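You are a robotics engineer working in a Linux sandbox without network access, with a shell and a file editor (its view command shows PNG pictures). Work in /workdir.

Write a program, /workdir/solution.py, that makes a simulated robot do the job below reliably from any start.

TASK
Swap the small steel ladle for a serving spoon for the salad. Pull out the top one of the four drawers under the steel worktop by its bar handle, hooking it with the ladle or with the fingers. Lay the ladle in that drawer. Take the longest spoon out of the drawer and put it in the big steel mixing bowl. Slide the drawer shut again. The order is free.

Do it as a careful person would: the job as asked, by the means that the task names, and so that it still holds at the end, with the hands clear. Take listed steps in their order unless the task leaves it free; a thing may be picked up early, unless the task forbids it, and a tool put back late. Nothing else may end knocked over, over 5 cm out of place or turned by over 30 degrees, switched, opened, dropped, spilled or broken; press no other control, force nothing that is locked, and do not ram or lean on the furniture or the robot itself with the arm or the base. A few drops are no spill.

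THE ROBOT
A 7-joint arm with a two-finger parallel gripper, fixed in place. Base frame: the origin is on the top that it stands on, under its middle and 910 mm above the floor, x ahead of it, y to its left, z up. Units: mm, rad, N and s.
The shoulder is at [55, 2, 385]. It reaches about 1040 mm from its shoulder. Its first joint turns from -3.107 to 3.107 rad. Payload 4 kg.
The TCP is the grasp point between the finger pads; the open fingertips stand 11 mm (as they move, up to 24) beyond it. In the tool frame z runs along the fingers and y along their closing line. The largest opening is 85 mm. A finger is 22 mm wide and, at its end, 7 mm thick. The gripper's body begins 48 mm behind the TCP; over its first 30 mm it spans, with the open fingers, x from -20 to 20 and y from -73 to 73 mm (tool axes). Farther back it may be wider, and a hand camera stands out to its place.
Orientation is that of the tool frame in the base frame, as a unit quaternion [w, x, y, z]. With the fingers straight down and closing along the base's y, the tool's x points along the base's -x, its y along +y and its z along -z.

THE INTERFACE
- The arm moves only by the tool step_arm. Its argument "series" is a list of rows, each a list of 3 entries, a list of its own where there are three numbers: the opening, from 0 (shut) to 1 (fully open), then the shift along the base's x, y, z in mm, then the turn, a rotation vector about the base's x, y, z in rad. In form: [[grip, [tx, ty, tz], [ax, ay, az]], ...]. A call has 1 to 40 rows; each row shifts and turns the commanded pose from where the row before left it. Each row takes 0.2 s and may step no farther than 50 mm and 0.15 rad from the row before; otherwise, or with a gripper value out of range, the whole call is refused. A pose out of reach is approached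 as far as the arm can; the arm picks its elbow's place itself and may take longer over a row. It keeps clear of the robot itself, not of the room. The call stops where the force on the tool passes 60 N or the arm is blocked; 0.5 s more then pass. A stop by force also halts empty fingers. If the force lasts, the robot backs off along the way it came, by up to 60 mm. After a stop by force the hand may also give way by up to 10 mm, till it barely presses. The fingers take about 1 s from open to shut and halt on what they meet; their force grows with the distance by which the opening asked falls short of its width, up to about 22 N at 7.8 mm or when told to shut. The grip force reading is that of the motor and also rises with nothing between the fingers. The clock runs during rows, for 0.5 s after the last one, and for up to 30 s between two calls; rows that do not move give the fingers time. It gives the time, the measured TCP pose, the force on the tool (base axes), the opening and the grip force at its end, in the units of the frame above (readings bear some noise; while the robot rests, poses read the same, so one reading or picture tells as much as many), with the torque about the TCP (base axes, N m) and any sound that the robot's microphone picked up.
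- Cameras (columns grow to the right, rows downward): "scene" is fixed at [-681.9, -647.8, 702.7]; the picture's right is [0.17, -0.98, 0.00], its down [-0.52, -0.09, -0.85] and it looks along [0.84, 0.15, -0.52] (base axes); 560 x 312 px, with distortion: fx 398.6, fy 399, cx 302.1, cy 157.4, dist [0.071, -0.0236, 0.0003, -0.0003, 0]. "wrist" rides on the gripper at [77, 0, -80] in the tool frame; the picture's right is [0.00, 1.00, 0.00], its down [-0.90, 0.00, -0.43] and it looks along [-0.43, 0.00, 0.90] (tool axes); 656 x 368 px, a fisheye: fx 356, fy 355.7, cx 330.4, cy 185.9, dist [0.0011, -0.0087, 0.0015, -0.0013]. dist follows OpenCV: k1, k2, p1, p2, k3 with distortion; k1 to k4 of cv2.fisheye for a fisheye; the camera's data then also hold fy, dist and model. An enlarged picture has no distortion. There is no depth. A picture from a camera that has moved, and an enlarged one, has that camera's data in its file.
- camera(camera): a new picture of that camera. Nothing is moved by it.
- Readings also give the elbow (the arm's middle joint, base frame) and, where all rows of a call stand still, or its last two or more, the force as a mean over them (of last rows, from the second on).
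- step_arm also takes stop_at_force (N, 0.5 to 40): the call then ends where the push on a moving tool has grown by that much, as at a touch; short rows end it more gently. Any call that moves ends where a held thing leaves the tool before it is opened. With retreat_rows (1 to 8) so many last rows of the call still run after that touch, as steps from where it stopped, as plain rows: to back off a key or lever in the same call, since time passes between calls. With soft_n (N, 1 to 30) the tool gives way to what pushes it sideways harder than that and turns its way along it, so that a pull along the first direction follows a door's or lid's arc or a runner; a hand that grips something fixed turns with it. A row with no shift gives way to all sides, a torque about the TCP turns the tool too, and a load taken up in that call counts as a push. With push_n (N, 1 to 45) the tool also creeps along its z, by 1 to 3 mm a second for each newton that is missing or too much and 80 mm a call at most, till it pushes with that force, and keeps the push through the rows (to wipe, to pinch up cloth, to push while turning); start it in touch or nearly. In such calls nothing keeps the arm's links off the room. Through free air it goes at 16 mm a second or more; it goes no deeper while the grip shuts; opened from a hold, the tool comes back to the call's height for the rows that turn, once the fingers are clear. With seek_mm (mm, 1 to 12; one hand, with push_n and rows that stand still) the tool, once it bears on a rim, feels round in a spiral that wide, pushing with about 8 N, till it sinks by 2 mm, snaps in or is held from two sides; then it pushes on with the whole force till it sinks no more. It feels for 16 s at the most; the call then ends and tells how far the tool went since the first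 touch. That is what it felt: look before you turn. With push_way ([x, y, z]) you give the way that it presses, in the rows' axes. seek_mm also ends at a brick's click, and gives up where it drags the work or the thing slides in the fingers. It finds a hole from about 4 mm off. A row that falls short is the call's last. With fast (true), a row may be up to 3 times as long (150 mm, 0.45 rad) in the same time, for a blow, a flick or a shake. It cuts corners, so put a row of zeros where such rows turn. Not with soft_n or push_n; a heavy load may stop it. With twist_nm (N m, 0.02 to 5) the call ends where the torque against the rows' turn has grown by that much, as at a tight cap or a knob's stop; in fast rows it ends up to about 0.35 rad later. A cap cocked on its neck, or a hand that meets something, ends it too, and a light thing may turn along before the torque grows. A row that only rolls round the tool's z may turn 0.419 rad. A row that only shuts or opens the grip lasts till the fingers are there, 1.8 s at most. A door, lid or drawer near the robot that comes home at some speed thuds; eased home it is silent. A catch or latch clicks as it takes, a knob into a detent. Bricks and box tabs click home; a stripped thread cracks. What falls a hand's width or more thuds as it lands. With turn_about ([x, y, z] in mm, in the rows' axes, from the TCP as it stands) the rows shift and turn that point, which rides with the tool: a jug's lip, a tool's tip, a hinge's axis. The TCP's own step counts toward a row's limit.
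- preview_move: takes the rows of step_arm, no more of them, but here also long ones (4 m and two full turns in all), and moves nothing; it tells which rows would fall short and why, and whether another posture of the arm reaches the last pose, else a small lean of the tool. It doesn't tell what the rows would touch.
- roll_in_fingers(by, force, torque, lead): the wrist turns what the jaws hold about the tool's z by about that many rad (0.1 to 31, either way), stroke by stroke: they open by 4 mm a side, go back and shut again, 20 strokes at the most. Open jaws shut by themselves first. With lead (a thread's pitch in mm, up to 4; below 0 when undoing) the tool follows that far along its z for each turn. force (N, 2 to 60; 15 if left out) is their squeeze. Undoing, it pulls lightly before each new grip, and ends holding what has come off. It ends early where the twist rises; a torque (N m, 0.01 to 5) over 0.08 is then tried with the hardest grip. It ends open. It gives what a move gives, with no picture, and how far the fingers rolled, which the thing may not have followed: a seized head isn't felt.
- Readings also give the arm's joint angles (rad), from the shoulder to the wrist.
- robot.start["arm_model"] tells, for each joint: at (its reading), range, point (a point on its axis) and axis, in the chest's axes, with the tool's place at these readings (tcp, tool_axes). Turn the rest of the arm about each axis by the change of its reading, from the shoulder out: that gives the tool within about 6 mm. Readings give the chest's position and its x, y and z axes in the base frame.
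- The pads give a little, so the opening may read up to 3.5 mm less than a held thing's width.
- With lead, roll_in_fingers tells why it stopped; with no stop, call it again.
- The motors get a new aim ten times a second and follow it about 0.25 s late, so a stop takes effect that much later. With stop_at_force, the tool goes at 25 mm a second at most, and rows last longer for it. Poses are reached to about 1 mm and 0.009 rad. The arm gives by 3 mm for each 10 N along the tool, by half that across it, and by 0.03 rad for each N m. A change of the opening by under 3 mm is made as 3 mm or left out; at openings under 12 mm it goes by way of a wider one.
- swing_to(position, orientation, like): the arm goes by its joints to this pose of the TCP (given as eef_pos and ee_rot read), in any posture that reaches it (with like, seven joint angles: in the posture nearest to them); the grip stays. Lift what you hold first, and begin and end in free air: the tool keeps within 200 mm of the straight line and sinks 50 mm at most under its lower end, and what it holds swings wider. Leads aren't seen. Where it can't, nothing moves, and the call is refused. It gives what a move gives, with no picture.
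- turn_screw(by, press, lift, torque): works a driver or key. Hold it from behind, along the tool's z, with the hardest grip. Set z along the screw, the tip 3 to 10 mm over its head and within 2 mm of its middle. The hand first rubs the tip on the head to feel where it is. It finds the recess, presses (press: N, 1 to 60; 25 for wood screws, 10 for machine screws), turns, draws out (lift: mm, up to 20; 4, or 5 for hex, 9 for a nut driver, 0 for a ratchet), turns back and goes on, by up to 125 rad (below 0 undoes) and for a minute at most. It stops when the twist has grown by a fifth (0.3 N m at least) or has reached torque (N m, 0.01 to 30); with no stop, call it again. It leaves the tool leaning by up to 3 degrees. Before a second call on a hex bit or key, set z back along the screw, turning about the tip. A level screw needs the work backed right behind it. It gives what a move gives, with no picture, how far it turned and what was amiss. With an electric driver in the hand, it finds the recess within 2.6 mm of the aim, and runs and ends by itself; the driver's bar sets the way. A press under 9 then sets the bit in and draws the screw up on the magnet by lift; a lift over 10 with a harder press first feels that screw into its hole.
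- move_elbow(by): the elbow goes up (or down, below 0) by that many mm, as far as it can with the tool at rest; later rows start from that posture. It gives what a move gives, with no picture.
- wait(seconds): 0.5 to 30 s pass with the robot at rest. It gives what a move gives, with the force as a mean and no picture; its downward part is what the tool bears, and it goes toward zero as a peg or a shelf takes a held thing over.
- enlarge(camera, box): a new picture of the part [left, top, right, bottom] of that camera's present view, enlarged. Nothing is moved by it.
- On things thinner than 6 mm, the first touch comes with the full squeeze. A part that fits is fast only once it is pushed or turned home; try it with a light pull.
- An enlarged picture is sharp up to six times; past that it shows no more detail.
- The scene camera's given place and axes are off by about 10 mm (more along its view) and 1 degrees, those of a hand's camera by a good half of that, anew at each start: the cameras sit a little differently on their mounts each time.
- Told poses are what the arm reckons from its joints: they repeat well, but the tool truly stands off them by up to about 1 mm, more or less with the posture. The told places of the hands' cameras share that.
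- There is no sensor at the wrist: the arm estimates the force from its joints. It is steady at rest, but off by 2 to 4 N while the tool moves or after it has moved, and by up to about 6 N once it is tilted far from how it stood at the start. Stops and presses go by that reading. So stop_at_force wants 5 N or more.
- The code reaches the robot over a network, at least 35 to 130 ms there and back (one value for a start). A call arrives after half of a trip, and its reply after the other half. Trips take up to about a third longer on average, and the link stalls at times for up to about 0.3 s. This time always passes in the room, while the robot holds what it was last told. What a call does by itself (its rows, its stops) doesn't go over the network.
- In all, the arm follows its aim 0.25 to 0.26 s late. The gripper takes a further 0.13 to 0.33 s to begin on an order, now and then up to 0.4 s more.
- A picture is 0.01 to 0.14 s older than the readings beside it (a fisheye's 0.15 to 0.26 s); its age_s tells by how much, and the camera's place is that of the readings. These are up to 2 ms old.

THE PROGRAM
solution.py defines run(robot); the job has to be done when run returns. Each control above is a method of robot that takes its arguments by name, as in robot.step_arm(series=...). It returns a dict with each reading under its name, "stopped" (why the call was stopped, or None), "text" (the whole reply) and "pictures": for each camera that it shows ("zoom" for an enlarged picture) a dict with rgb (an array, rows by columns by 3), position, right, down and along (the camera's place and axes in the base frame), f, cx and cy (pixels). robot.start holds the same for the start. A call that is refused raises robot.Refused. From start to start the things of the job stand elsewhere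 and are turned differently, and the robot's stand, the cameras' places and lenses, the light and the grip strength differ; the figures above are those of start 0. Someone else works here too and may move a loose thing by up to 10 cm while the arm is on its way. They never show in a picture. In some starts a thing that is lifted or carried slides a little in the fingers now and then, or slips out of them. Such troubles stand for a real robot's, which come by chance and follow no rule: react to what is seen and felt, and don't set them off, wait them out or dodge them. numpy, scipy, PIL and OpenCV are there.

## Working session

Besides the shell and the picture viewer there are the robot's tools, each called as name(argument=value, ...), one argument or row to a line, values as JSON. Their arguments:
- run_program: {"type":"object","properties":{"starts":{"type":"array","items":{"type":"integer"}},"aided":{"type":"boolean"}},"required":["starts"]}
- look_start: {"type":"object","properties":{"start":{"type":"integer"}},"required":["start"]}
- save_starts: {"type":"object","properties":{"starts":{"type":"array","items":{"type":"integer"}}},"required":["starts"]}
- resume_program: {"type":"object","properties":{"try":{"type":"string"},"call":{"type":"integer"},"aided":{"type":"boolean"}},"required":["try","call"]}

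Start 0 reads:
clock: 0.0
eef_pos: [-93.0, -450.7, 364.8]
ee_rot: [0.0, 0.0, 1.0, 0.0]
ft_force: [0.0, 0.0, 0.0]
ft_torque: [0.0, 0.0, 0.0]
opening: 85.1
finger_force: 0.1
joint angles: [-1.861, 0.429, 0.063, 1.442, -0.028, 1.271, -1.216]
elbow: [5.1, -166.0, 766.9]
chest position: [-0.1, 0.1, 384.8]
chest axes: [[1.0, 0.0004, 0.0], [-0.0004, 1.0, 0.0], [0.0, 0.0, 1.0]]
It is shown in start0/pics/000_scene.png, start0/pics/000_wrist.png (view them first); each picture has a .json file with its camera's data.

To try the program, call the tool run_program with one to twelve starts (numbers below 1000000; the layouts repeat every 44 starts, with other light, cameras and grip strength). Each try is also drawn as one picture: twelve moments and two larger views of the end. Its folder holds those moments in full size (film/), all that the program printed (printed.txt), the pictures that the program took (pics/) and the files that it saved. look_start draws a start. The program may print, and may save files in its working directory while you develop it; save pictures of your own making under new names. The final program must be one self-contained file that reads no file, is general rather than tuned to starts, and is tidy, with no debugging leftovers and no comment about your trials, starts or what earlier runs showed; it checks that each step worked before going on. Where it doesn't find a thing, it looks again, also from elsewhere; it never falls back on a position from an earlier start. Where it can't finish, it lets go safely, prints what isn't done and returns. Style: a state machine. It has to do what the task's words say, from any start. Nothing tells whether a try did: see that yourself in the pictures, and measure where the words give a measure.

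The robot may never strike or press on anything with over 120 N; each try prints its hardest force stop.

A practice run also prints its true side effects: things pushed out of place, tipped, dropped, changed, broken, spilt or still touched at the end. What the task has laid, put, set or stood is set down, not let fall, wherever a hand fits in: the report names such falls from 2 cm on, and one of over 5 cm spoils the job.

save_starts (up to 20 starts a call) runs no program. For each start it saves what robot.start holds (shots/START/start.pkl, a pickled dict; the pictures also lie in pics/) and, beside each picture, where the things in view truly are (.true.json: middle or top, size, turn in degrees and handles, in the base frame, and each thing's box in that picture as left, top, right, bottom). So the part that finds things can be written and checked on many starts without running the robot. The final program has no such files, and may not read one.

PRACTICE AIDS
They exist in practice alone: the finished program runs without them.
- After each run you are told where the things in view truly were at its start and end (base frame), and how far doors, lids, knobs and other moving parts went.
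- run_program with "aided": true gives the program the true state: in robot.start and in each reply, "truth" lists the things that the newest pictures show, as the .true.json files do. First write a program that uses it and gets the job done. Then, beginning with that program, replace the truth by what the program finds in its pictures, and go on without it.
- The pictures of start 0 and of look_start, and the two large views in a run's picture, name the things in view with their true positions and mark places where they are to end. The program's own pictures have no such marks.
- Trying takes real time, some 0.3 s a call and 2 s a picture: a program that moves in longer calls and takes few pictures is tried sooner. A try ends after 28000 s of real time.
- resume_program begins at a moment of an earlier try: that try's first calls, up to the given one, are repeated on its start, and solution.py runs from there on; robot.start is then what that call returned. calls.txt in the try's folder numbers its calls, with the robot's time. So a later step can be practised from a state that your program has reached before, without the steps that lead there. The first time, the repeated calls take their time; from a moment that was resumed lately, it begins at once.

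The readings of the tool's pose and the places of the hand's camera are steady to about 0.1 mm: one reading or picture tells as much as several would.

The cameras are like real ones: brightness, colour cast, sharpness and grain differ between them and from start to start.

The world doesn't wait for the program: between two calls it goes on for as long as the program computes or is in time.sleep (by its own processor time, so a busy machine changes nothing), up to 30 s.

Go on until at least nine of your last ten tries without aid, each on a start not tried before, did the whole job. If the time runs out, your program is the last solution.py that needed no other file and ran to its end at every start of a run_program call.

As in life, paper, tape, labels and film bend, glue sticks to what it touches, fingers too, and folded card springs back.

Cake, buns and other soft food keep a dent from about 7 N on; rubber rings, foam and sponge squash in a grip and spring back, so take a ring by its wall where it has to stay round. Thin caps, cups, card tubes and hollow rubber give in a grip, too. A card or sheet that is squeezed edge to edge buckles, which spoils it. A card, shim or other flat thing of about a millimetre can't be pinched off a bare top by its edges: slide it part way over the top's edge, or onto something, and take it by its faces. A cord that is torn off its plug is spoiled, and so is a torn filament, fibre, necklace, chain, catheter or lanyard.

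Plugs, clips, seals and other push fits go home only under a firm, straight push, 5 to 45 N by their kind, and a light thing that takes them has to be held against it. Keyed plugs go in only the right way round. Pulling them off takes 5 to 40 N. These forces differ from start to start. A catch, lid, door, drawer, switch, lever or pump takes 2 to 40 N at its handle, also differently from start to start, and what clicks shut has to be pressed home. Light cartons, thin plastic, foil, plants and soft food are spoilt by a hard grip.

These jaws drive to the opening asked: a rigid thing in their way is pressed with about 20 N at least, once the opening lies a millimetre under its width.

```bash
cd /workdir && ls -laR . | head -50 && cat start0/pics/*.json; nproc; free -g; python3 -c "import cv2, numpy, scipy; print(cv2.__version__, numpy.__version__, scipy.__version__)"; pip list 2>/dev/null
```

```text
.:
total 16
drwxr-xr-x  4 agent agent 4096 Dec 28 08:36 .
drwxr-xr-x 22 root  root  4096 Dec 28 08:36 ..
drwxr-xr-x  2 agent agent 4096 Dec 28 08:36 pics
drwxr-xr-x  3 agent agent 4096 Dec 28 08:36 start0

./pics:
total 8
drwxr-xr-x 2 agent agent 4096 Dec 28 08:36 .
drwxr-xr-x 4 agent agent 4096 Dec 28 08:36 ..

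./start0:
total 12
drwxr-xr-x 3 agent agent 4096 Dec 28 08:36 .
drwxr-xr-x 4 agent agent 4096 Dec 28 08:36 ..
drwxr-xr-x 2 agent agent 4096 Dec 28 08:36 pics

./start0/pics:
total 664
drwxr-xr-x 2 agent agent   4096 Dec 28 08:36 .
drwxr-xr-x 3 agent agent   4096 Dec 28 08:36 ..
-rw-r--r-- 1 agent agent    275 Jan  1  1970 000_scene.json
-rw-r--r-- 1 agent agent 278980 Jan  1  1970 000_scene.png
-rw-r--r-- 1 agent agent    273 Jan  1  1970 000_wrist.json
-rw-r--r-- 1 agent agent 379866 Jan  1  1970 000_wrist.png
{"position": [-681.9, -647.8, 702.7], "right": [0.1745, -0.9847, 0.0], "down": [-0.5158, -0.0914, -0.8518], "along": [0.8388, 0.1486, -0.5238], "f": 398.6, "cx": 302.1, "cy": 157.4, "fy": 399.0, "dist": [0.071, -0.0236, 0.0003, -0.0003, 0], "model": "radial", "age_s": 0.076}{"position": [-170.4, -450.1, 445.2], "right": [0.0014, 1.0, -0.0013], "down": [0.9025, -0.0007, 0.4307], "along": [0.4307, -0.0018, -0.9025], "f": 356.0, "cx": 330.4, "cy": 185.9, "fy": 355.7, "dist": [0.0011, -0.0087, 0.0015, -0.0013], "model": "fisheye", "age_s": 0.233}2
               total        used        free      shared  buff/cache   available
Mem:               3           0           3           0           0           3
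Swap:              0           0           0
4.12.0 2.3.5 1.16.1
```

View /workdir/start0/pics/000_scene.png

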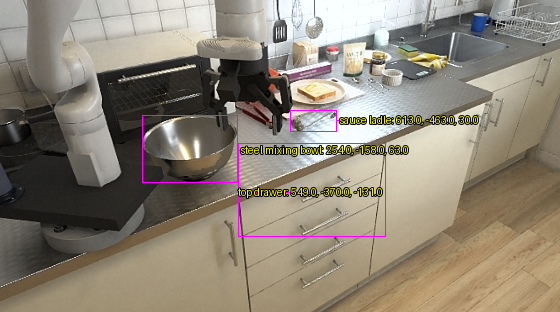

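View /workdir/start0/pics/000_wrist.png

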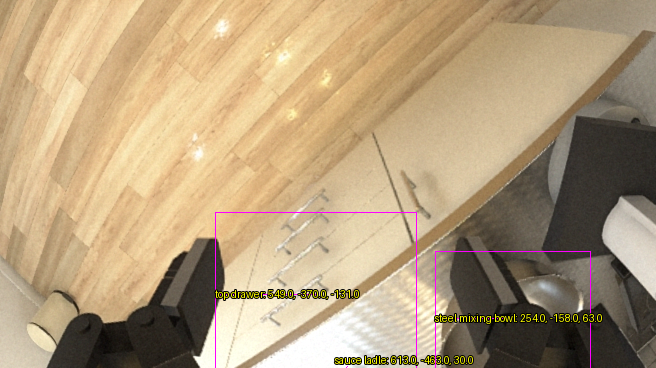

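save_starts(
  starts=[0,1,2,3,4,5,6,7,8,9,10,11,12,13,14,15,16,17,18,19],
)

```text
shots/0: start.pkl, pics/000_scene.true.json, pics/000_wrist.true.json
shots/1: start.pkl, pics/000_scene.true.json, pics/000_wrist.true.json
shots/2: start.pkl, pics/000_scene.true.json, pics/000_wrist.true.json
shots/3: start.pkl, pics/000_scene.true.json, pics/000_wrist.true.json
shots/4: start.pkl, pics/000_scene.true.json, pics/000_wrist.true.json
shots/5: start.pkl, pics/000_scene.true.json, pics/000_wrist.true.json
shots/6: start.pkl, pics/000_scene.true.json, pics/000_wrist.true.json
shots/7: start.pkl, pics/000_scene.true.json, pics/000_wrist.true.json
shots/8: start.pkl, pics/000_scene.true.json, pics/000_wrist.true.json
shots/9: start.pkl, pics/000_scene.true.json, pics/000_wrist.true.json
shots/10: start.pkl, pics/000_scene.true.json, pics/000_wrist.true.json
shots/11: start.pkl, pics/000_scene.true.json, pics/000_wrist.true.json
shots/12: start.pkl, pics/000_scene.true.json, pics/000_wrist.true.json
shots/13: start.pkl, pics/000_scene.true.json, pics/000_wrist.true.json
shots/14: start.pkl, pics/000_scene.true.json, pics/000_wrist.true.json
shots/15: start.pkl, pics/000_scene.true.json, pics/000_wrist.true.json
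shots/16: start.pkl, pics/000_scene.true.json, pics/000_wrist.true.json
shots/17: start.pkl, pics/000_scene.true.json, pics/000_wrist.true.json
shots/18: start.pkl, pics/000_scene.true.json, pics/000_wrist.true.json
shots/19: start.pkl, pics/000_scene.true.json, pics/000_wrist.true.json
```

look_start(
  start=1,
)

```text
clock: 0.0
eef_pos: [233.8, 413.2, 417.9]
ee_rot: [0.0, 0.0, 1.0, 0.0]
ft_force: [0.0, 0.0, 0.0]
ft_torque: [0.0, 0.0, 0.0]
opening: 85.2
finger_force: 0.0
joint angles: [1.145, 0.337, -0.037, 1.408, 0.012, 1.396, 1.96]
elbow: [122.0, 125.0, 782.1]
chest position: [-0.2, 0.0, 384.8]
chest axes: [[1.0, -0.0002, 0.0], [0.0002, 1.0, 0.0], [0.0, 0.0, 1.0]]
pictures: runs/002_start1/pics/000_scene.png, runs/002_start1/pics/000_wrist.png
```

```bash
cd /workdir && ls -R shots/0 runs; cat shots/0/pics/*.true.json; python3 -c "
import pickle
s=pickle.load(open('shots/0/start.pkl','rb'))
for k,v in s.items():
    if k=='pictures':
        for c,p in v.items(): print(c,{a:(b if a!='rgb' else b.shape) for a,b in p.items()})
    else: print(k,repr(v))
"
```

```text
runs:
002_start1

runs/002_start1:
pics

runs/002_start1/pics:
000_scene.json
000_scene.png
000_wrist.json
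000_wrist.png

shots/0:
pics
start.pkl

shots/0/pics:
000_scene.json
000_scene.png
000_scene.true.json
000_wrist.json
000_wrist.png
000_wrist.true.json
{"time_s": 0.0, "things": [{"name": "top drawer", "centre": [549.0, -370.0, -131.0], "handles": [[376.0, -543.0, -113.0]], "moves": "slides", "axis": [-0.71, -0.71, 0.0], "now": 0.0, "shut_open": [0.0, 475.0], "box": [238, 143, 385, 236]}, {"name": "sauce ladle", "centre": [613.0, -463.0, 30.0], "size": [201.0, 56.0, 59.0], "yaw": 138.0, "tilt": 0, "foot_top_z": [0.0, 59.0], "handles": [[641.0, -490.0, 19.0]], "box": [290, 110, 336, 131]}, {"name": "steel mixing bowl", "centre": [254.0, -158.0, 63.0], "size": [260.0, 256.0, 125.0], "yaw": 144.0, "tilt": 0, "foot_top_z": [0.0, 125.0], "box": [142, 115, 237, 182]}]}{"time_s": 0.0, "things": [{"name": "top drawer", "centre": [549.0, -370.0, -131.0], "handles": [[376.0, -543.0, -113.0]], "moves": "slides", "axis": [-0.71, -0.71, 0.0], "now": 0.0, "shut_open": [0.0, 475.0], "box": [215, 212, 416, 375]}, {"name": "sauce ladle", "centre": [613.0, -463.0, 30.0], "size": [201.0, 56.0, 59.0], "yaw": 138.0, "tilt": 0, "foot_top_z": [0.0, 59.0], "handles": [[641.0, -490.0, 19.0]], "box": [335, 386, 360, 397]}, {"name": "steel mixing bowl", "centre": [254.0, -158.0, 63.0], "size": [260.0, 256.0, 125.0], "yaw": 144.0, "tilt": 0, "foot_top_z": [0.0, 125.0], "box": [435, 251, 590, 389]}]}stopped None
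text 'clock: 0.0\neef_pos: [-93.0, -450.7, 364.8]\nee_rot: [0.0, 0.0, 1.0, 0.0]\nft_force: [0.0, 0.0, 0.0]\nft_torque: [0.0, 0.0, 0.0]\nopening: 85.1\nfinger_force: 0.1\njoint angles: [-1.861, 0.429, 0.063, 1.442, -0.028, 1.271, -1.216]\nelbow: [5.1, -166.0, 766.9]\nchest position: [-0.1, 0.1, 384.8]\nchest axes: [[1.0, 0.0004, 0.0], [-0.0004, 1.0, 0.0], [0.0, 0.0, 1.0]]'
clock 0.0
eef_pos [-93.0, -450.7, 364.8]
ee_rot [0.0, 0.0, 1.0, 0.0]
ft_force [0.0, 0.0, 0.0]
ft_torque [0.0, 0.0, 0.0]
opening 85.1
finger_force 0.1
joint angles [-1.861, 0.429, 0.063, 1.442, -0.028, 1.271, -1.216]
elbow [5.1, -166.0, 766.9]
chest position [-0.1, 0.1, 384.8]
chest axes [[1.0, 0.0004, 0.0], [-0.0004, 1.0, 0.0], [0.0, 0.0, 1.0]]
scene {'position': array([-681.9, -647.8,  702.7]), 'right': array([ 0.1745, -0.9847,  0.    ]), 'down': array([-0.5158, -0.0914, -0.8518]), 'along': array([ 0.8388,  0.1486, -0.5238]), 'f': 398.6, 'cx': 302.1, 'cy': 157.4, 'fy': 399.0, 'dist': array([ 0.071 , -0.0236,  0.0003, -0.0003,  0.    ]), 'model': 'radial', 'age_s': 0.076, 'rgb': (312, 560, 3)}
wrist {'position': array([-170.4, -450.1,  445.2]), 'right': array([ 0.0014,  1.    , -0.0013]), 'down': array([ 9.025e-01, -7.000e-04,  4.307e-01]), 'along': array([ 0.4307, -0.0018, -0.9025]), 'f': 356.0, 'cx': 330.4, 'cy': 185.9, 'fy': 355.7, 'dist': array([ 0.0011, -0.0087,  0.0015, -0.0013]), 'model': 'fisheye', 'age_s': 0.233, 'rgb': (368, 656, 3)}
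arm_model {'at': [-1.8607, 0.42865, 0.06213, 1.44251, -0.02723, 1.27077, -1.21632], 'range': [[-3.05433, 3.05433], [-2.19911, 2.19911], [-3.05433, 3.05433], [0.03491, 2.53073], [-3.05433, 3.05433], [-2.04204, 2.04204], [-3.05433, 3.05433]], 'point': [[60.0, 0.0, -128.3], [54.8, 1.5, 0.0], [23.7, -80.4, 191.4], [4.7, -166.4, 382.6], [-58.4, -355.4, 320.9], [-93.3, -450.3, 289.6], [-93.1, -450.5, 122.2]], 'axis': [[0.0, 0.0, 1.0], [0.9583, -0.2858, 0.0], [0.1188, 0.3984, -0.9095], [0.9403, -0.3394, -0.0258], [0.3315, 0.8961, 0.2951], [0.9379, -0.347, 0.0002], [0.0, 0.0005, 1.0]], 'slides': [False, False, False, False, False, False, False], 'tcp': [-93.1, -450.5, -19.9], 'tool_axes': [[-1.0, -0.0002, 0.0], [-0.0002, 1.0, -0.0005], [0.0, -0.0005, -1.0]]}
```

View /workdir/runs/002_start1/pics/000_scene.png

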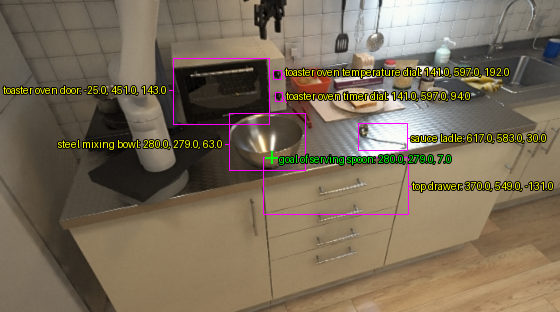

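save_starts(
  starts=[20,21,22,23,24,25,26,27,28,29,30,31,32,33,34,35,36,37,38,39],
)

```text
shots/20: start.pkl, pics/000_scene.true.json, pics/000_wrist.true.json
shots/21: start.pkl, pics/000_scene.true.json, pics/000_wrist.true.json
shots/22: start.pkl, pics/000_scene.true.json, pics/000_wrist.true.json
shots/23: start.pkl, pics/000_scene.true.json, pics/000_wrist.true.json
shots/24: start.pkl, pics/000_scene.true.json, pics/000_wrist.true.json
shots/25: start.pkl, pics/000_scene.true.json, pics/000_wrist.true.json
shots/26: start.pkl, pics/000_scene.true.json, pics/000_wrist.true.json
shots/27: start.pkl, pics/000_scene.true.json, pics/000_wrist.true.json
shots/28: start.pkl, pics/000_scene.true.json, pics/000_wrist.true.json
shots/29: start.pkl, pics/000_scene.true.json, pics/000_wrist.true.json
shots/30: start.pkl, pics/000_scene.true.json, pics/000_wrist.true.json
shots/31: start.pkl, pics/000_scene.true.json, pics/000_wrist.true.json
shots/32: start.pkl, pics/000_scene.true.json, pics/000_wrist.true.json
shots/33: start.pkl, pics/000_scene.true.json, pics/000_wrist.true.json
shots/34: start.pkl, pics/000_scene.true.json, pics/000_wrist.true.json
shots/35: start.pkl, pics/000_scene.true.json, pics/000_wrist.true.json
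shots/36: start.pkl, pics/000_scene.true.json, pics/000_wrist.true.json
shots/37: start.pkl, pics/000_scene.true.json, pics/000_wrist.true.json
shots/38: start.pkl, pics/000_scene.true.json, pics/000_wrist.true.json
shots/39: start.pkl, pics/000_scene.true.json, pics/000_wrist.true.json
```

save_starts(
  starts=[40,41,42,43,44,45,46,47,88,89,90,91,132,133,134,135],
)

```text
shots/40: start.pkl, pics/000_scene.true.json, pics/000_wrist.true.json
shots/41: start.pkl, pics/000_scene.true.json, pics/000_wrist.true.json
shots/42: start.pkl, pics/000_scene.true.json, pics/000_wrist.true.json
shots/43: start.pkl, pics/000_scene.true.json, pics/000_wrist.true.json
shots/44: start.pkl, pics/000_scene.true.json, pics/000_wrist.true.json
shots/45: start.pkl, pics/000_scene.true.json, pics/000_wrist.true.json
shots/46: start.pkl, pics/000_scene.true.json, pics/000_wrist.true.json
shots/47: start.pkl, pics/000_scene.true.json, pics/000_wrist.true.json
shots/88: start.pkl, pics/000_scene.true.json, pics/000_wrist.true.json
shots/89: start.pkl, pics/000_scene.true.json, pics/000_wrist.true.json
shots/90: start.pkl, pics/000_scene.true.json, pics/000_wrist.true.json
shots/91: start.pkl, pics/000_scene.true.json, pics/000_wrist.true.json
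shots/132: start.pkl, pics/000_scene.true.json, pics/000_wrist.true.json
shots/133: start.pkl, pics/000_scene.true.json, pics/000_wrist.true.json
shots/134: start.pkl, pics/000_scene.true.json, pics/000_wrist.true.json
shots/135: start.pkl, pics/000_scene.true.json, pics/000_wrist.true.json
```

```bash
cd /workdir && mkdir -p dev && cat > dev/overview.py <<'E'
import pickle, json, numpy as np, glob, os, cv2
ids=sorted(int(os.path.basename(p)) for p in glob.glob('shots/*'))
for i in ids:
    s=pickle.load(open(f'shots/{i}/start.pkl','rb'))
    T={}
    for c in('scene','wrist'):
        for t in json.load(open(f'shots/{i}/pics/000_{c}.true.json'))['things']: T[t['name']]=t
    d=T.get('top drawer'); 
    a=np.array(d['axis'][:2]); a/=np.linalg.norm(a); r=np.array([-a[1],a[0]])
    h=np.array(d['handles'][0])
    def loc(p): 
        p=np.array(p); return np.round([ (p[:2]-h[:2])@r, (p[:2]-h[:2])@a, p[2]]).astype(int).tolist()
    ang=np.degrees(np.arctan2(a[1],a[0]))
    l=T.get('sauce ladle'); b=T.get('steel mixing bowl')
    print(i,'ax%4d'%ang,'h',d['handles'][0],d['shut_open'][1],'base',loc([0,0,0])[:2],'ladle',l and (loc(l['centre']),round((l['yaw']-ang)%360),l['size']),'bowl',b and (loc(b['centre']),b['size'][0]),'eef',loc(s['eef_pos']),'cam',loc(s['pictures']['scene']['position']),[n for n in T if n not in('top drawer','sauce ladle','steel mixing bowl')])
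E
python3 dev/overview.py
```

```text
0 ax-135 h [376.0, -543.0, -113.0] 475.0 base [-650, -118] ladle ([111, -224, 30], 273, [201.0, 56.0, 59.0]) bowl ([-359, -186, 63], 260.0) eef [-397, 266, 365] cam [-674, 822, 703] []
1 ax -45 h [543.0, 376.0, -113.0] 475.0 base [-650, -118] ladle ([199, -94, 30], 218, [201.0, 56.0, 59.0]) bowl ([-255, -117, 63], 260.0) eef [-192, -245, 418] cam [-447, 840, 720] ['toaster oven temperature dial', 'toaster oven door', 'toaster oven timer dial']
2 ax -90 h [600.0, -118.0, -113.0] 475.0 base [-600, -118] ladle ([133, -112, 30], 303, [201.0, 56.0, 59.0]) bowl ([-251, -184, 63], 260.0) eef [-131, 120, 398] cam [843, -63, 729] []
3 ax -90 h [650.0, -168.0, -113.0] 475.0 base [-650, -168] ladle ([99, -153, 30], 28, [201.0, 56.0, 59.0]) bowl ([-130, -158, 63], 260.0) eef [-510, -113, 341] cam [7, 849, 801] ['toaster oven door']
4 ax-135 h [412.0, -578.0, -113.0] 475.0 base [-700, -117] ladle ([221, -100, 30], 283, [201.0, 56.0, 59.0]) bowl ([-130, -157, 63], 260.0) eef [-297, 53, 413] cam [-372, 796, 704] []
5 ax -90 h [700.0, -118.0, -113.0] 475.0 base [-700, -118] ladle ([88, -112, 30], 198, [201.0, 56.0, 59.0]) bowl ([-275, -149, 63], 260.0) eef [-239, -134, 414] cam [761, -141, 838] ['toaster oven temperature dial', 'toaster oven door']
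6 ax -90 h [650.0, -118.0, -113.0] 475.0 base [-650, -118] ladle ([225, -122, 30], 223, [201.0, 56.0, 59.0]) bowl ([-284, -230, 63], 260.0) eef [-191, -176, 372] cam [516, 310, 999] ['toaster oven temperature dial', 'toaster oven timer dial', 'toaster oven door', 'tongs']
7 ax  90 h [550.0, 118.0, -113.0] 475.0 base [550, -118] ladle ([215, -173, 30], 266, [201.0, 56.0, 59.0]) bowl ([-367, -187, 63], 260.0) eef [37, -296, 383] cam [-208, 663, 939] ['toaster oven temperature dial', 'toaster oven timer dial', 'tongs', 'honey bread', 'large plate', 'foil sheet', 'chopping board']
8 ax -90 h [700.0, -118.0, -113.0] 475.0 base [-700, -118] ladle ([214, -150, 30], 9, [201.0, 56.0, 59.0]) bowl ([-259, -136, 63], 260.0) eef [-212, -336, 354] cam [-862, 550, 743] ['toaster oven temperature dial', 'toaster oven door', 'toaster oven timer dial', 'toaster oven', 'tongs']
9 ax-135 h [305.0, -543.0, -113.0] 475.0 base [-600, -168] ladle ([255, -123, 30], 60, [201.0, 56.0, 59.0]) bowl ([-296, -153, 63], 260.0) eef [-462, -228, 341] cam [537, 532, 844] ['toaster oven door', 'toaster oven temperature dial']
10 ax  90 h [650.0, 118.0, -113.0] 475.0 base [650, -118] ladle ([303, -82, 30], 291, [201.0, 56.0, 59.0]) bowl ([-130, -158, 63], 260.0) eef [134, -52, 390] cam [-220, 930, 1038] []
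11 ax  90 h [650.0, 118.0, -113.0] 475.0 base [650, -118] ladle ([69, -146, 30], 38, [201.0, 56.0, 59.0]) bowl ([-235, -143, 63], 260.0) eef [131, -280, 374] cam [-853, 276, 722] ['toaster oven temperature dial', 'honey bread', 'large plate', 'foil sheet', 'chopping board', 'toaster oven timer dial', 'tongs']
12 ax  90 h [550.0, 118.0, -113.0] 475.0 base [550, -118] ladle ([96, -164, 30], 152, [201.0, 56.0, 59.0]) bowl ([-282, -143, 63], 260.0) eef [12, -196, 337] cam [-376, 984, 1059] ['toaster oven temperature dial', 'toaster oven timer dial', 'tongs']
13 ax -90 h [650.0, -118.0, -113.0] 475.0 base [-650, -118] ladle ([207, -99, 30], 115, [201.0, 56.0, 59.0]) bowl ([-130, -158, 63], 260.0) eef [-253, -350, 419] cam [-433, 718, 783] ['toaster oven temperature dial', 'toaster oven door', 'toaster oven timer dial', 'toaster oven']
14 ax  90 h [550.0, 118.0, -113.0] 475.0 base [550, -118] ladle ([161, -203, 30], 243, [201.0, 56.0, 59.0]) bowl ([-130, -158, 63], 260.0) eef [213, 195, 380] cam [688, 931, 900] []
15 ax  90 h [550.0, 118.0, -113.0] 475.0 base [550, -118] ladle ([30, -146, 30], 21, [201.0, 56.0, 59.0]) bowl ([-254, -218, 63], 260.0) eef [188, 166, 435] cam [-441, 967, 1073] []
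16 ax-135 h [341.0, -508.0, -113.0] 475.0 base [-600, -118] ladle ([242, -89, 30], 308, [201.0, 56.0, 59.0]) bowl ([-301, -223, 63], 260.0) eef [-173, -117, 436] cam [-19, 730, 931] ['toaster oven temperature dial']
17 ax -45 h [543.0, 305.0, -113.0] 475.0 base [-600, -168] ladle ([165, -101, 30], 218, [201.0, 56.0, 59.0]) bowl ([-234, -211, 63], 260.0) eef [-540, -31, 340] cam [641, -274, 947] []
18 ax-135 h [412.0, -578.0, -113.0] 475.0 base [-700, -117] ladle ([194, -180, 30], 125, [201.0, 56.0, 59.0]) bowl ([-130, -157, 63], 260.0) eef [-366, 55, 446] cam [718, -220, 908] []
19 ax  90 h [650.0, 118.0, -113.0] 475.0 base [650, -118] ladle ([122, -191, 30], 230, [201.0, 56.0, 59.0]) bowl ([-245, -137, 63], 260.0) eef [190, -116, 438] cam [-177, 858, 689] []
20 ax -90 h [650.0, -168.0, -113.0] 475.0 base [-650, -168] ladle ([142, -190, 30], 49, [201.0, 56.0, 59.0]) bowl ([-130, -158, 63], 260.0) eef [-511, -113, 340] cam [-114, 901, 736] ['toaster oven door']
21 ax -45 h [543.0, 376.0, -113.0] 475.0 base [-650, -118] ladle ([224, -95, 30], 263, [201.0, 56.0, 59.0]) bowl ([-349, -211, 67], 260.0) eef [-590, 19, 340] cam [-54, 789, 894] []
22 ax -45 h [614.0, 376.0, -113.0] 475.0 base [-700, -168] ladle ([94, -169, 30], 188, [201.0, 56.0, 59.0]) bowl ([-297, -232, 63], 260.0) eef [-640, -31, 340] cam [-168, 770, 967] []
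23 ax-135 h [305.0, -543.0, -113.0] 475.0 base [-600, -168] ladle ([117, -151, 30], 354, [201.0, 56.0, 59.0]) bowl ([-258, -265, 63], 260.0) eef [-462, -228, 341] cam [-684, 644, 827] ['toaster oven door', 'toaster oven temperature dial']
24 ax 135 h [376.0, 543.0, -113.0] 475.0 base [650, -118] ladle ([139, -200, 30], 271, [201.0, 56.0, 59.0]) bowl ([-186, -122, 63], 260.0) eef [396, 159, 430] cam [235, 755, 784] []
25 ax -90 h [650.0, -118.0, -113.0] 475.0 base [-650, -118] ladle ([214, -63, 30], 263, [201.0, 56.0, 59.0]) bowl ([-341, -248, 63], 260.0) eef [-136, -32, 424] cam [649, 239, 910] []
26 ax -90 h [650.0, -118.0, -113.0] 475.0 base [-650, -118] ladle ([106, -133, 30], 35, [201.0, 56.0, 59.0]) bowl ([-325, -183, 63], 260.0) eef [-165, -263, 446] cam [77, 834, 824] ['toaster oven temperature dial', 'toaster oven timer dial', 'toaster oven door']
27 ax-135 h [376.0, -543.0, -113.0] 475.0 base [-650, -118] ladle ([192, -139, 30], 247, [201.0, 56.0, 59.0]) bowl ([-206, -136, 63], 260.0) eef [-309, 191, 376] cam [516, -298, 1050] []
28 ax   0 h [168.0, 600.0, -113.0] 475.0 base [-600, -168] ladle ([298, -144, 30], 344, [201.0, 56.0, 59.0]) bowl ([-29, -117, 63], 260.0) eef [-214, 83, 387] cam [-218, 644, 894] []
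29 ax -90 h [650.0, -118.0, -113.0] 475.0 base [-650, -118] ladle ([315, -127, 30], 310, [201.0, 56.0, 59.0]) bowl ([-130, -158, 63], 260.0) eef [-110, -52, 387] cam [696, -267, 938] ['toaster oven temperature dial']
30 ax -45 h [402.0, 235.0, -113.0] 475.0 base [-450, -118] ladle ([240, -132, 30], 132, [201.0, 56.0, 59.0]) bowl ([-63, -121, 63], 260.0) eef [-35, -241, 384] cam [-303, 881, 1154] ['toaster oven temperature dial', 'toaster oven timer dial', 'tongs', 'toaster oven door']
31 ax -45 h [543.0, 376.0, -113.0] 475.0 base [-650, -118] ladle ([154, -62, 30], 267, [201.0, 56.0, 59.0]) bowl ([-130, -158, 63], 260.0) eef [-428, 285, 437] cam [-69, 715, 938] []
32 ax-135 h [412.0, -578.0, -113.0] 475.0 base [-700, -117] ladle ([117, -93, 30], 26, [201.0, 56.0, 59.0]) bowl ([-255, -153, 63], 260.0) eef [-250, -209, 433] cam [-763, 436, 934] ['toaster oven temperature dial', 'toaster oven door', 'toaster oven timer dial']
33 ax -45 h [472.0, 305.0, -113.0] 475.0 base [-549, -118] ladle ([187, -207, 30], 106, [201.0, 56.0, 59.0]) bowl ([-268, -155, 65], 260.0) eef [-490, 19, 340] cam [288, 481, 1045] []
34 ax-135 h [376.0, -543.0, -113.0] 475.0 base [-650, -118] ladle ([195, -112, 30], 158, [201.0, 56.0, 59.0]) bowl ([-254, -193, 63], 260.0) eef [-111, -190, 379] cam [36, 726, 938] ['toaster oven temperature dial', 'toaster oven timer dial', 'toaster oven door', 'tongs']
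35 ax  90 h [550.0, 118.0, -113.0] 475.0 base [550, -118] ladle ([95, -90, 30], 258, [201.0, 56.0, 59.0]) bowl ([-303, -259, 63], 260.0) eef [31, -278, 346] cam [-281, 774, 844] ['toaster oven temperature dial', 'toaster oven timer dial', 'tongs', 'honey bread', 'large plate', 'chopping board', 'foil sheet']
36 ax -90 h [650.0, -118.0, -113.0] 475.0 base [-650, -118] ladle ([112, -175, 30], 309, [201.0, 56.0, 59.0]) bowl ([-130, -158, 63], 260.0) eef [-190, -110, 440] cam [724, -301, 874] ['toaster oven temperature dial']
37 ax -90 h [750.0, -118.0, -113.0] 475.0 base [-750, -118] ladle ([209, -163, 30], 240, [201.0, 56.0, 59.0]) bowl ([-302, -149, 63], 260.0) eef [-213, -36, 352] cam [-269, 832, 814] ['toaster oven temperature dial']
38 ax-135 h [305.0, -543.0, -113.0] 475.0 base [-600, -168] ladle ([257, -125, 30], 292, [201.0, 56.0, 59.0]) bowl ([-247, -194, 63], 260.0) eef [-462, -228, 341] cam [-303, 623, 973] ['toaster oven door', 'toaster oven temperature dial']
39 ax  90 h [550.0, 118.0, -113.0] 475.0 base [550, -118] ladle ([255, -163, 30], 158, [201.0, 56.0, 59.0]) bowl ([-130, -158, 63], 260.0) eef [354, 265, 408] cam [-752, 75, 661] []
40 ax -90 h [650.0, -118.0, -113.0] 475.0 base [-650, -118] ladle ([203, -138, 30], 353, [201.0, 56.0, 59.0]) bowl ([-130, -158, 63], 260.0) eef [-196, 185, 401] cam [865, -140, 726] []
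41 ax -45 h [543.0, 376.0, -113.0] 475.0 base [-650, -118] ladle ([219, -117, 30], 342, [201.0, 56.0, 59.0]) bowl ([-184, -117, 63], 260.0) eef [-233, -308, 410] cam [585, 471, 850] ['toaster oven temperature dial', 'toaster oven door', 'toaster oven timer dial', 'toaster oven', 'tongs']
42 ax  90 h [550.0, 118.0, -113.0] 475.0 base [550, -118] ladle ([135, -215, 30], 281, [201.0, 56.0, 59.0]) bowl ([-268, -269, 63], 260.0) eef [171, 145, 446] cam [-85, 844, 739] []
43 ax -45 h [543.0, 376.0, -113.0] 475.0 base [-650, -118] ladle ([256, -110, 30], 297, [201.0, 56.0, 59.0]) bowl ([-261, -194, 63], 260.0) eef [-405, 291, 422] cam [842, -19, 757] []
44 ax-135 h [376.0, -543.0, -113.0] 475.0 base [-650, -118] ladle ([111, -224, 30], 273, [201.0, 56.0, 59.0]) bowl ([-359, -186, 63], 260.0) eef [-129, -71, 368] cam [236, 1185, 885] ['toaster oven temperature dial']
45 ax -45 h [543.0, 376.0, -113.0] 475.0 base [-650, -118] ladle ([199, -94, 30], 218, [201.0, 56.0, 59.0]) bowl ([-255, -117, 63], 260.0) eef [-135, -132, 381] cam [39, 662, 990] ['toaster oven temperature dial', 'toaster oven timer dial']
46 ax -90 h [600.0, -118.0, -113.0] 475.0 base [-600, -118] ladle ([133, -112, 30], 303, [201.0, 56.0, 59.0]) bowl ([-251, -184, 63], 260.0) eef [-182, -310, 372] cam [494, 539, 874] ['toaster oven temperature dial', 'toaster oven timer dial', 'toaster oven door', 'tongs', 'toaster oven']
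47 ax -90 h [650.0, -168.0, -113.0] 475.0 base [-650, -168] ladle ([99, -153, 30], 28, [201.0, 56.0, 59.0]) bowl ([-130, -158, 63], 260.0) eef [-511, -113, 340] cam [533, 68, 1056] ['toaster oven door']
88 ax-135 h [376.0, -543.0, -113.0] 475.0 base [-650, -118] ladle ([111, -224, 30], 273, [201.0, 56.0, 59.0]) bowl ([-359, -186, 63], 260.0) eef [-355, 234, 342] cam [479, 655, 776] []
89 ax -45 h [543.0, 376.0, -113.0] 475.0 base [-650, -118] ladle ([199, -94, 30], 218, [201.0, 56.0, 59.0]) bowl ([-255, -117, 63], 260.0) eef [-212, -258, 350] cam [-149, 919, 685] ['toaster oven temperature dial', 'toaster oven door', 'toaster oven timer dial', 'tongs', 'toaster oven']
90 ax -90 h [600.0, -118.0, -113.0] 475.0 base [-600, -118] ladle ([133, -112, 30], 303, [201.0, 56.0, 59.0]) bowl ([-251, -184, 63], 260.0) eef [-242, 171, 382] cam [319, 699, 851] []
91 ax -90 h [650.0, -168.0, -113.0] 475.0 base [-650, -168] ladle ([99, -153, 30], 28, [201.0, 56.0, 59.0]) bowl ([-130, -158, 63], 260.0) eef [-510, -113, 341] cam [597, 446, 850] ['toaster oven door']
132 ax-135 h [376.0, -543.0, -113.0] 475.0 base [-650, -118] ladle ([111, -224, 30], 273, [201.0, 56.0, 59.0]) bowl ([-359, -186, 63], 260.0) eef [-455, 204, 444] cam [564, 927, 1012] []
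133 ax -45 h [543.0, 376.0, -113.0] 475.0 base [-650, -118] ladle ([199, -94, 30], 218, [201.0, 56.0, 59.0]) bowl ([-255, -117, 63], 260.0) eef [-132, 48, 388] cam [671, 195, 909] []
134 ax -90 h [600.0, -118.0, -113.0] 475.0 base [-600, -118] ladle ([133, -112, 30], 303, [201.0, 56.0, 59.0]) bowl ([-251, -184, 63], 260.0) eef [-159, -230, 444] cam [596, -5, 1016] ['toaster oven temperature dial', 'toaster oven timer dial', 'toaster oven door']
135 ax -90 h [650.0, -168.0, -113.0] 475.0 base [-650, -168] ladle ([99, -153, 30], 28, [201.0, 56.0, 59.0]) bowl ([-130, -158, 63], 260.0) eef [-511, -113, 340] cam [714, -90, 902] ['toaster oven door']
```

```bash
cd /workdir && cat > dev/mont.py <<'E'
import sys, cv2, numpy as np
def mont(files, out, cols=3, labels=None, scale=1.0):
    ims=[cv2.imread(f) if isinstance(f,str) else f for f in files]
    ims=[cv2.resize(i,None,fx=scale,fy=scale,interpolation=cv2.INTER_AREA if scale<1 else cv2.INTER_CUBIC) if scale!=1 else i for i in ims]
    h=max(i.shape[0] for i in ims); w=max(i.shape[1] for i in ims)
    rows=(len(ims)+cols-1)//cols
    M=np.zeros((rows*h,cols*w,3),np.uint8)
    for k,i in enumerate(ims):
        i=i.copy()
        if i.ndim==2: i=cv2.cvtColor(i,cv2.COLOR_GRAY2BGR)
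        if labels: cv2.putText(i,str(labels[k]),(4,16),0,0.55,(0,0,255),2)
        M[(k//cols)*h:(k//cols)*h+i.shape[0],(k%cols)*w:(k%cols)*w+i.shape[1]]=i
    cv2.imwrite(out,M)
if __name__=='__main__':
    mont(sys.argv[3:],sys.argv[1],int(sys.argv[2]),[f.split('/')[-1][:-4] for f in sys.argv[3:]])
E
python3 -c "
import sys; sys.path.insert(0,'dev')
from mont import mont
ids=list(range(2,14))
mont([f'shots/{i}/pics/000_scene.png' for i in ids],'dev/m1.png',3,ids)
ids=list(range(14,26))
mont([f'shots/{i}/pics/000_scene.png' for i in ids],'dev/m2.png',3,ids)
ids=[1,2,3,5,7,8,10,12,14]
mont([f'shots/{i}/pics/000_wrist.png' for i in ids],'dev/m3.png',3,ids)
"
```

```text
(no output)
```

View /workdir/dev/m1.png

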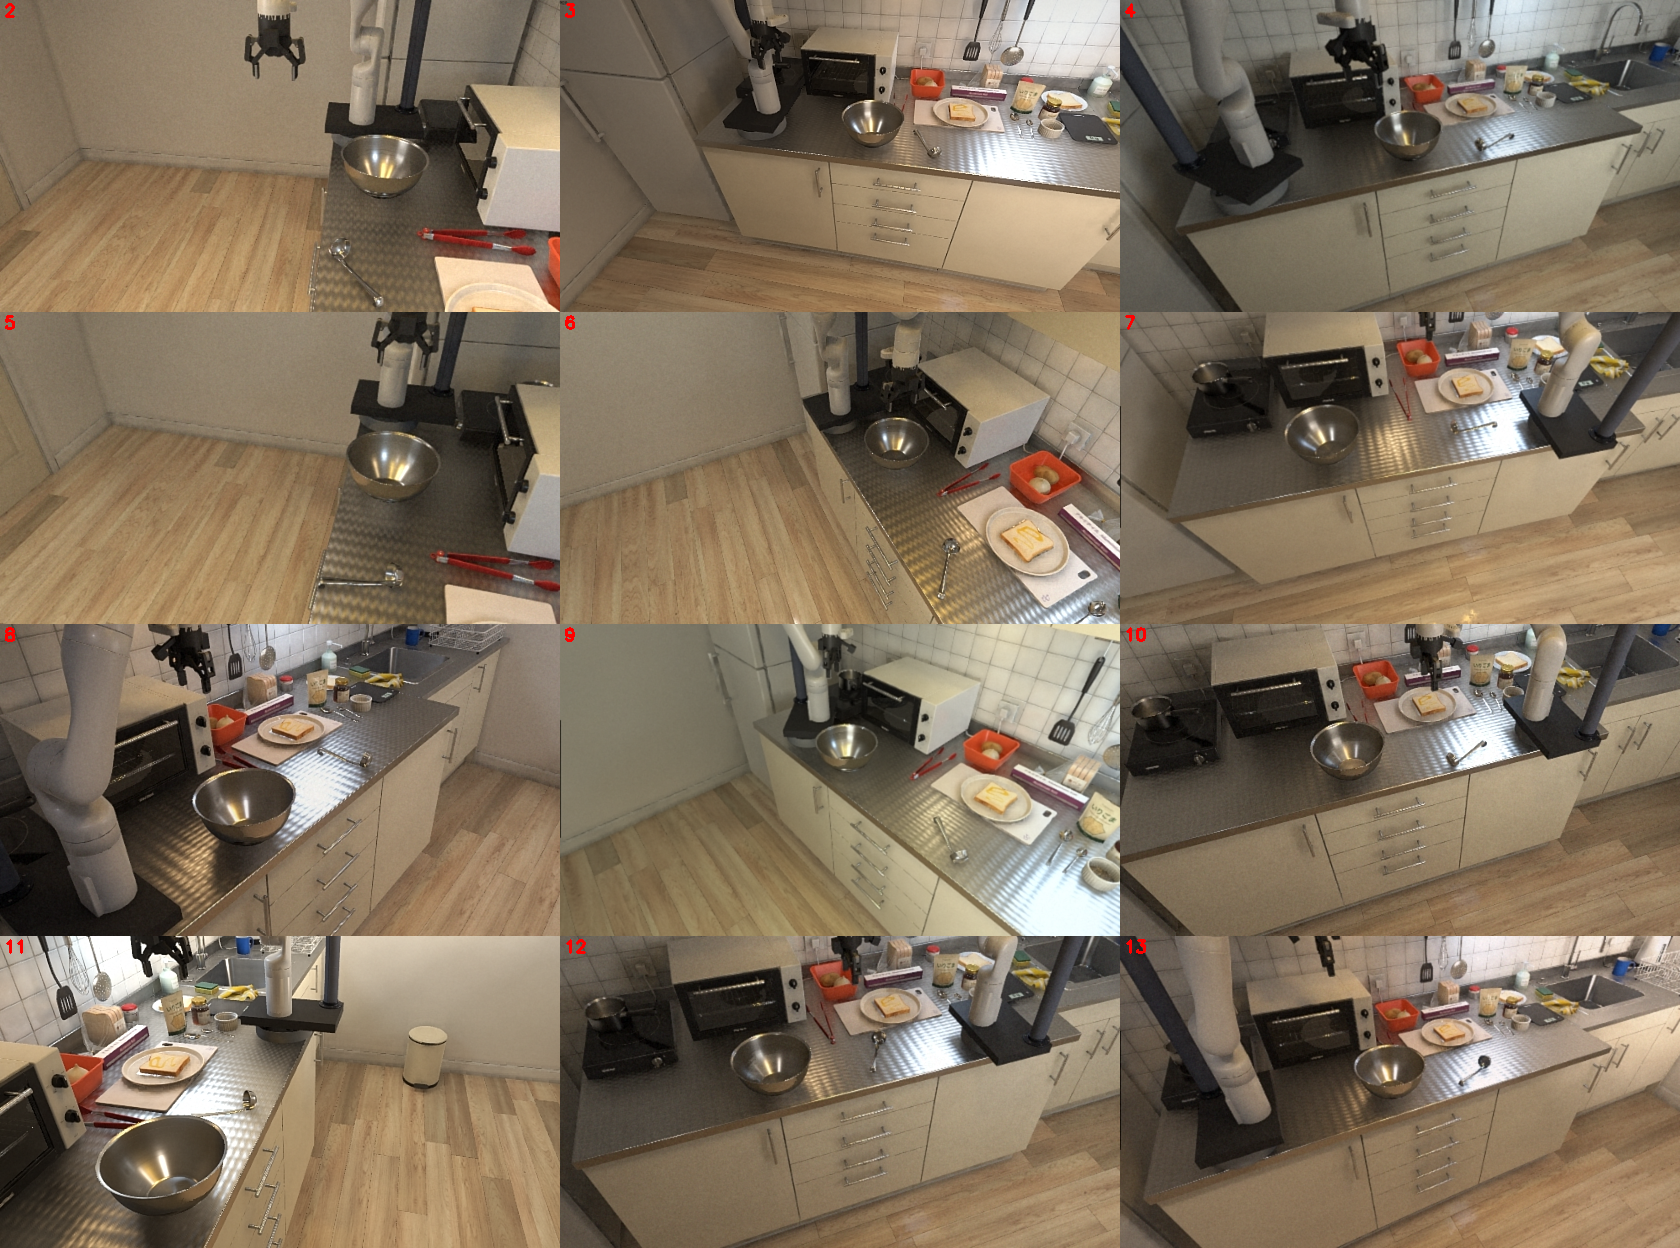

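View /workdir/dev/m3.png

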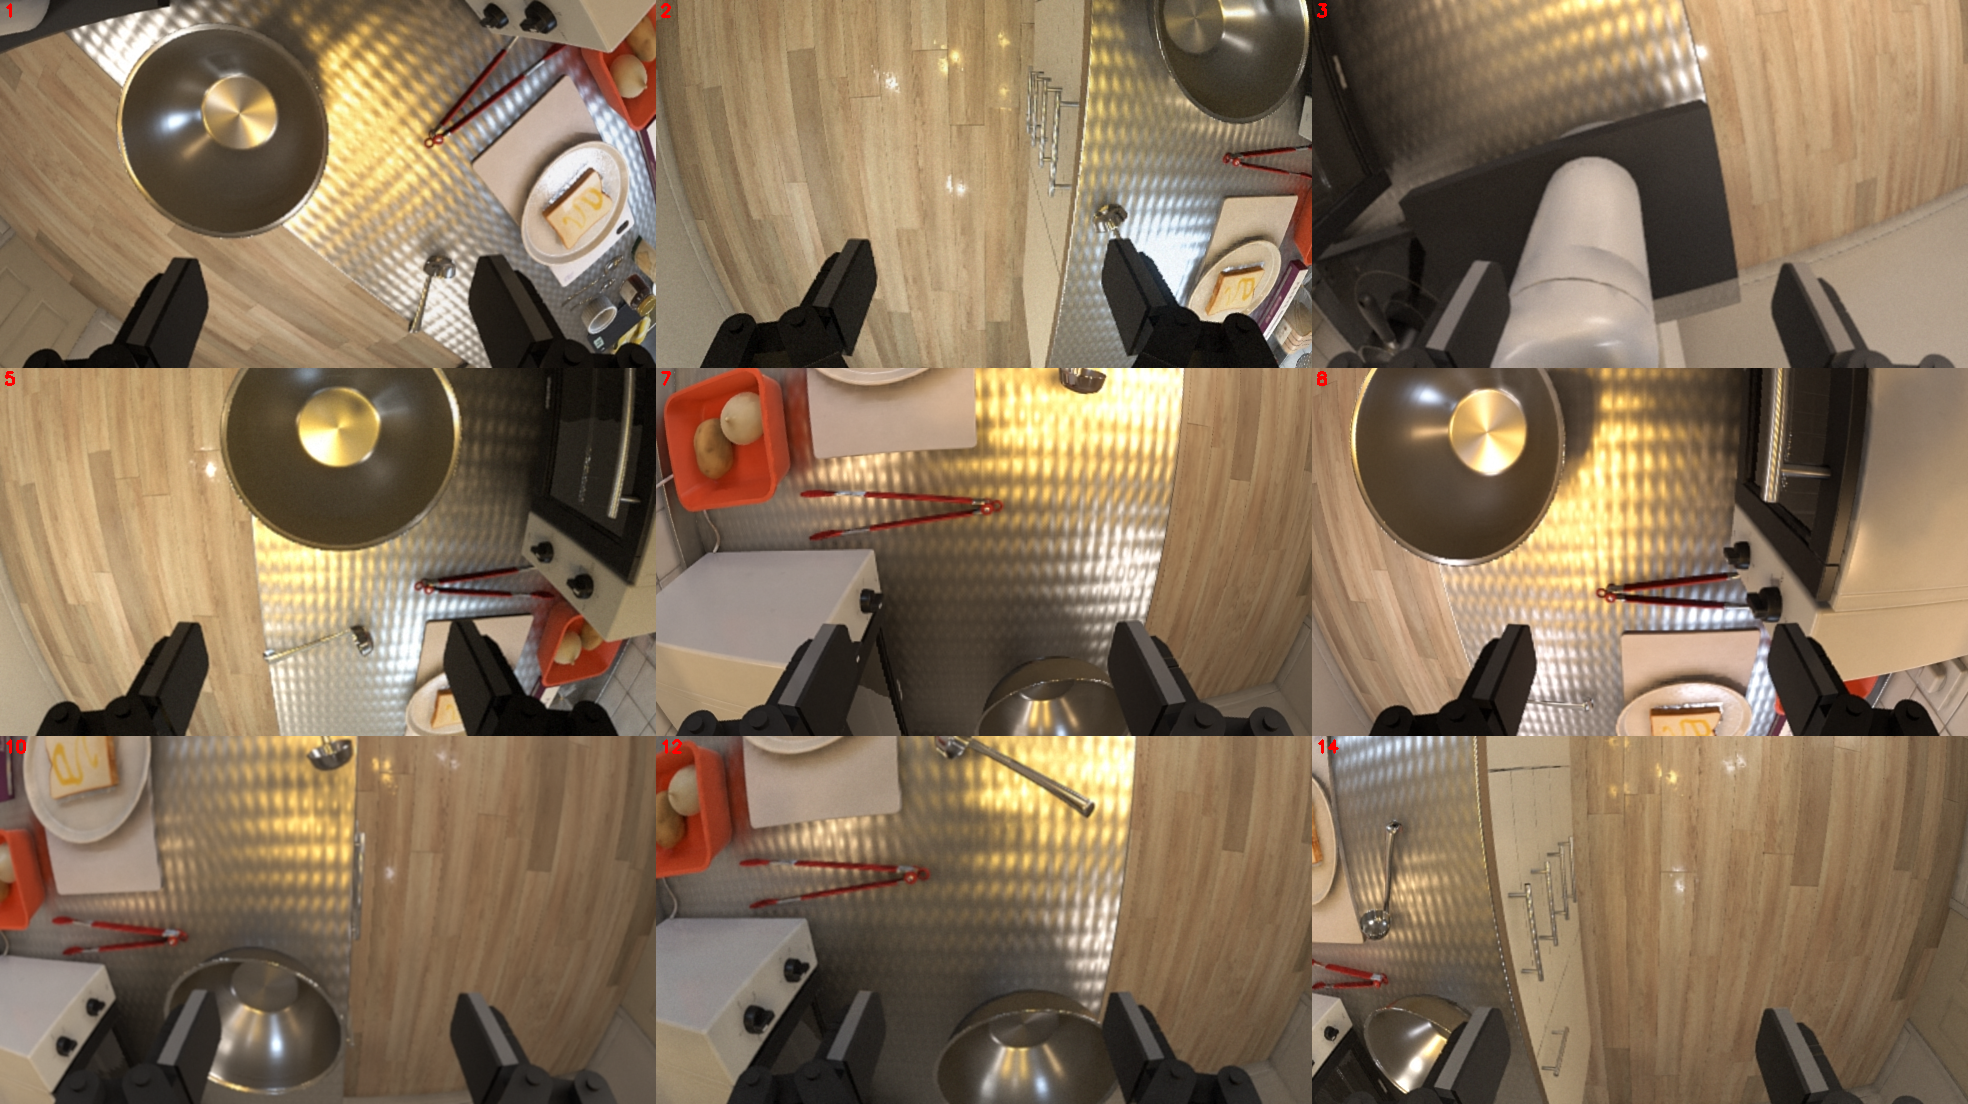

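```bash
cd /workdir && cat > dev/base.py <<'E'
import numpy as np, cv2, pickle, time
from scipy.spatial.transform import Rotation as Rot

def unit(v):
    v=np.asarray(v,float); return v/np.linalg.norm(v)
def frame(z,y):
    z=unit(z); y=unit(np.asarray(y,float)-z*np.dot(y,z)); return np.column_stack([np.cross(y,z),y,z])
def frame_x(z,x):
    z=unit(z); x=unit(np.asarray(x,float)-z*np.dot(x,z)); return np.column_stack([x,np.cross(z,x),z])
def qR(q): return Rot.from_quat([q[1],q[2],q[3],q[0]]).as_matrix()
def Rq(R):
    q=Rot.from_matrix(R).as_quat(); return [float(q[3]),float(q[0]),float(q[1]),float(q[2])]
class Arm:
    def __init__(s,robot):
        s.r=robot; s.last=robot.start; s.grip=1.0
        s.p=np.array(s.last['eef_pos']); s.R=qR(s.last['ee_rot'])
    def upd(s,o):
        s.last=o; s.p=np.array(o['eef_pos']); s.R=qR(o['ee_rot']); return o
    def rows(s,p,R,grip,step=45,astep=0.14):
        d=np.asarray(p)-s.p; w=Rot.from_matrix(R@s.R.T).as_rotvec()
        n=max(1,int(np.ceil(max(np.linalg.norm(d)/step,np.linalg.norm(w)/astep))))
        return [[grip,(d/n).tolist(),(w/n).tolist()]]*n
    def go(s,p,R=None,grip=None,step=45,**kw):
        R=s.R if R is None else R
        if grip is not None: s.grip=grip
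        rows=s.rows(p,R,s.grip,step)
        for i in range(0,len(rows),40):
            o=s.upd(s.r.step_arm(series=rows[i:i+40],**kw))
            if o['stopped']: break
        print('go',np.round(p),'->',s.p,'stop',o['stopped'],'F',o['ft_force'],'open',o['opening'],'q',o['joint angles'],'t',o['clock'])
        return o
    def setgrip(s,g):
        s.grip=g; o=s.upd(s.r.step_arm(series=[[g,[0,0,0],[0,0,0]]])); print('grip',g,o['opening'],o['finger_force']); return o
E
cat dev/base.py > solution.py; cat >> solution.py <<'E'
def run(robot):
    A=Arm(robot)
    T={t['name']:t for t in robot.start['truth']}
    d=T['top drawer']; a=unit(d['axis']); h=np.array(d['handles'][0])
    Y=-a; Z=np.array([0,0,1.]); X=np.cross(Y,Z); K=np.column_stack([X,Y,Z]); O=h*[1,1,0]
    W=lambda *p: O+K@np.array(p,float)
    V=lambda *p: K@np.array(p,float)
    side=np.sign(O@X)
    t0=time.time()
    o=A.go(W(-150*side,-150,300),frame_x(V(0,0,-1),V(-side,0,0)))
    print(o['text'],list(o),list(o['pictures']),time.time()-t0)
    o=A.go(W(-100*side,-200,60),frame_x(V(0.3*side,0.5,-0.8),V(0,0.8,0.5)))
    o=robot.enlarge(camera='wrist',box=[200,60,460,206]); print(o['text'],{k:(v if k!='rgb' else v.shape) for k,v in o['pictures']['zoom'].items()})
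    R=frame(V(0.55*side,0.55,-0.6),V(0,0.6,0.55)*side)
    if R[:,0]@V(-side,0,0)<0: R=R@np.diag([-1,-1,1])
    g=W(0,0,-113)
    A.go(g-R[:,2]*80,R,grip=0.45)
    A.go(g,R,stop_at_force=10)
    A.setgrip(0)
    for k in range(3):
        o=A.go(A.p+V(0,-90,0),R,step=20); print(o['text'])
    A.setgrip(0.45)
    A.go(A.p-R[:,2]*80)
    A.go(A.p+[0,0,250],grip=1)
    o=A.go(W(0,-130,250),frame_x(V(0,0,-1),V(-side,0,0)))
    print(o['truth'])
    o=A.go(W(0,-130,100))
    print(o['truth'])
    robot.enlarge(camera='wrist',box=[164,46,492,230])
E
```

```text
(no output)
```

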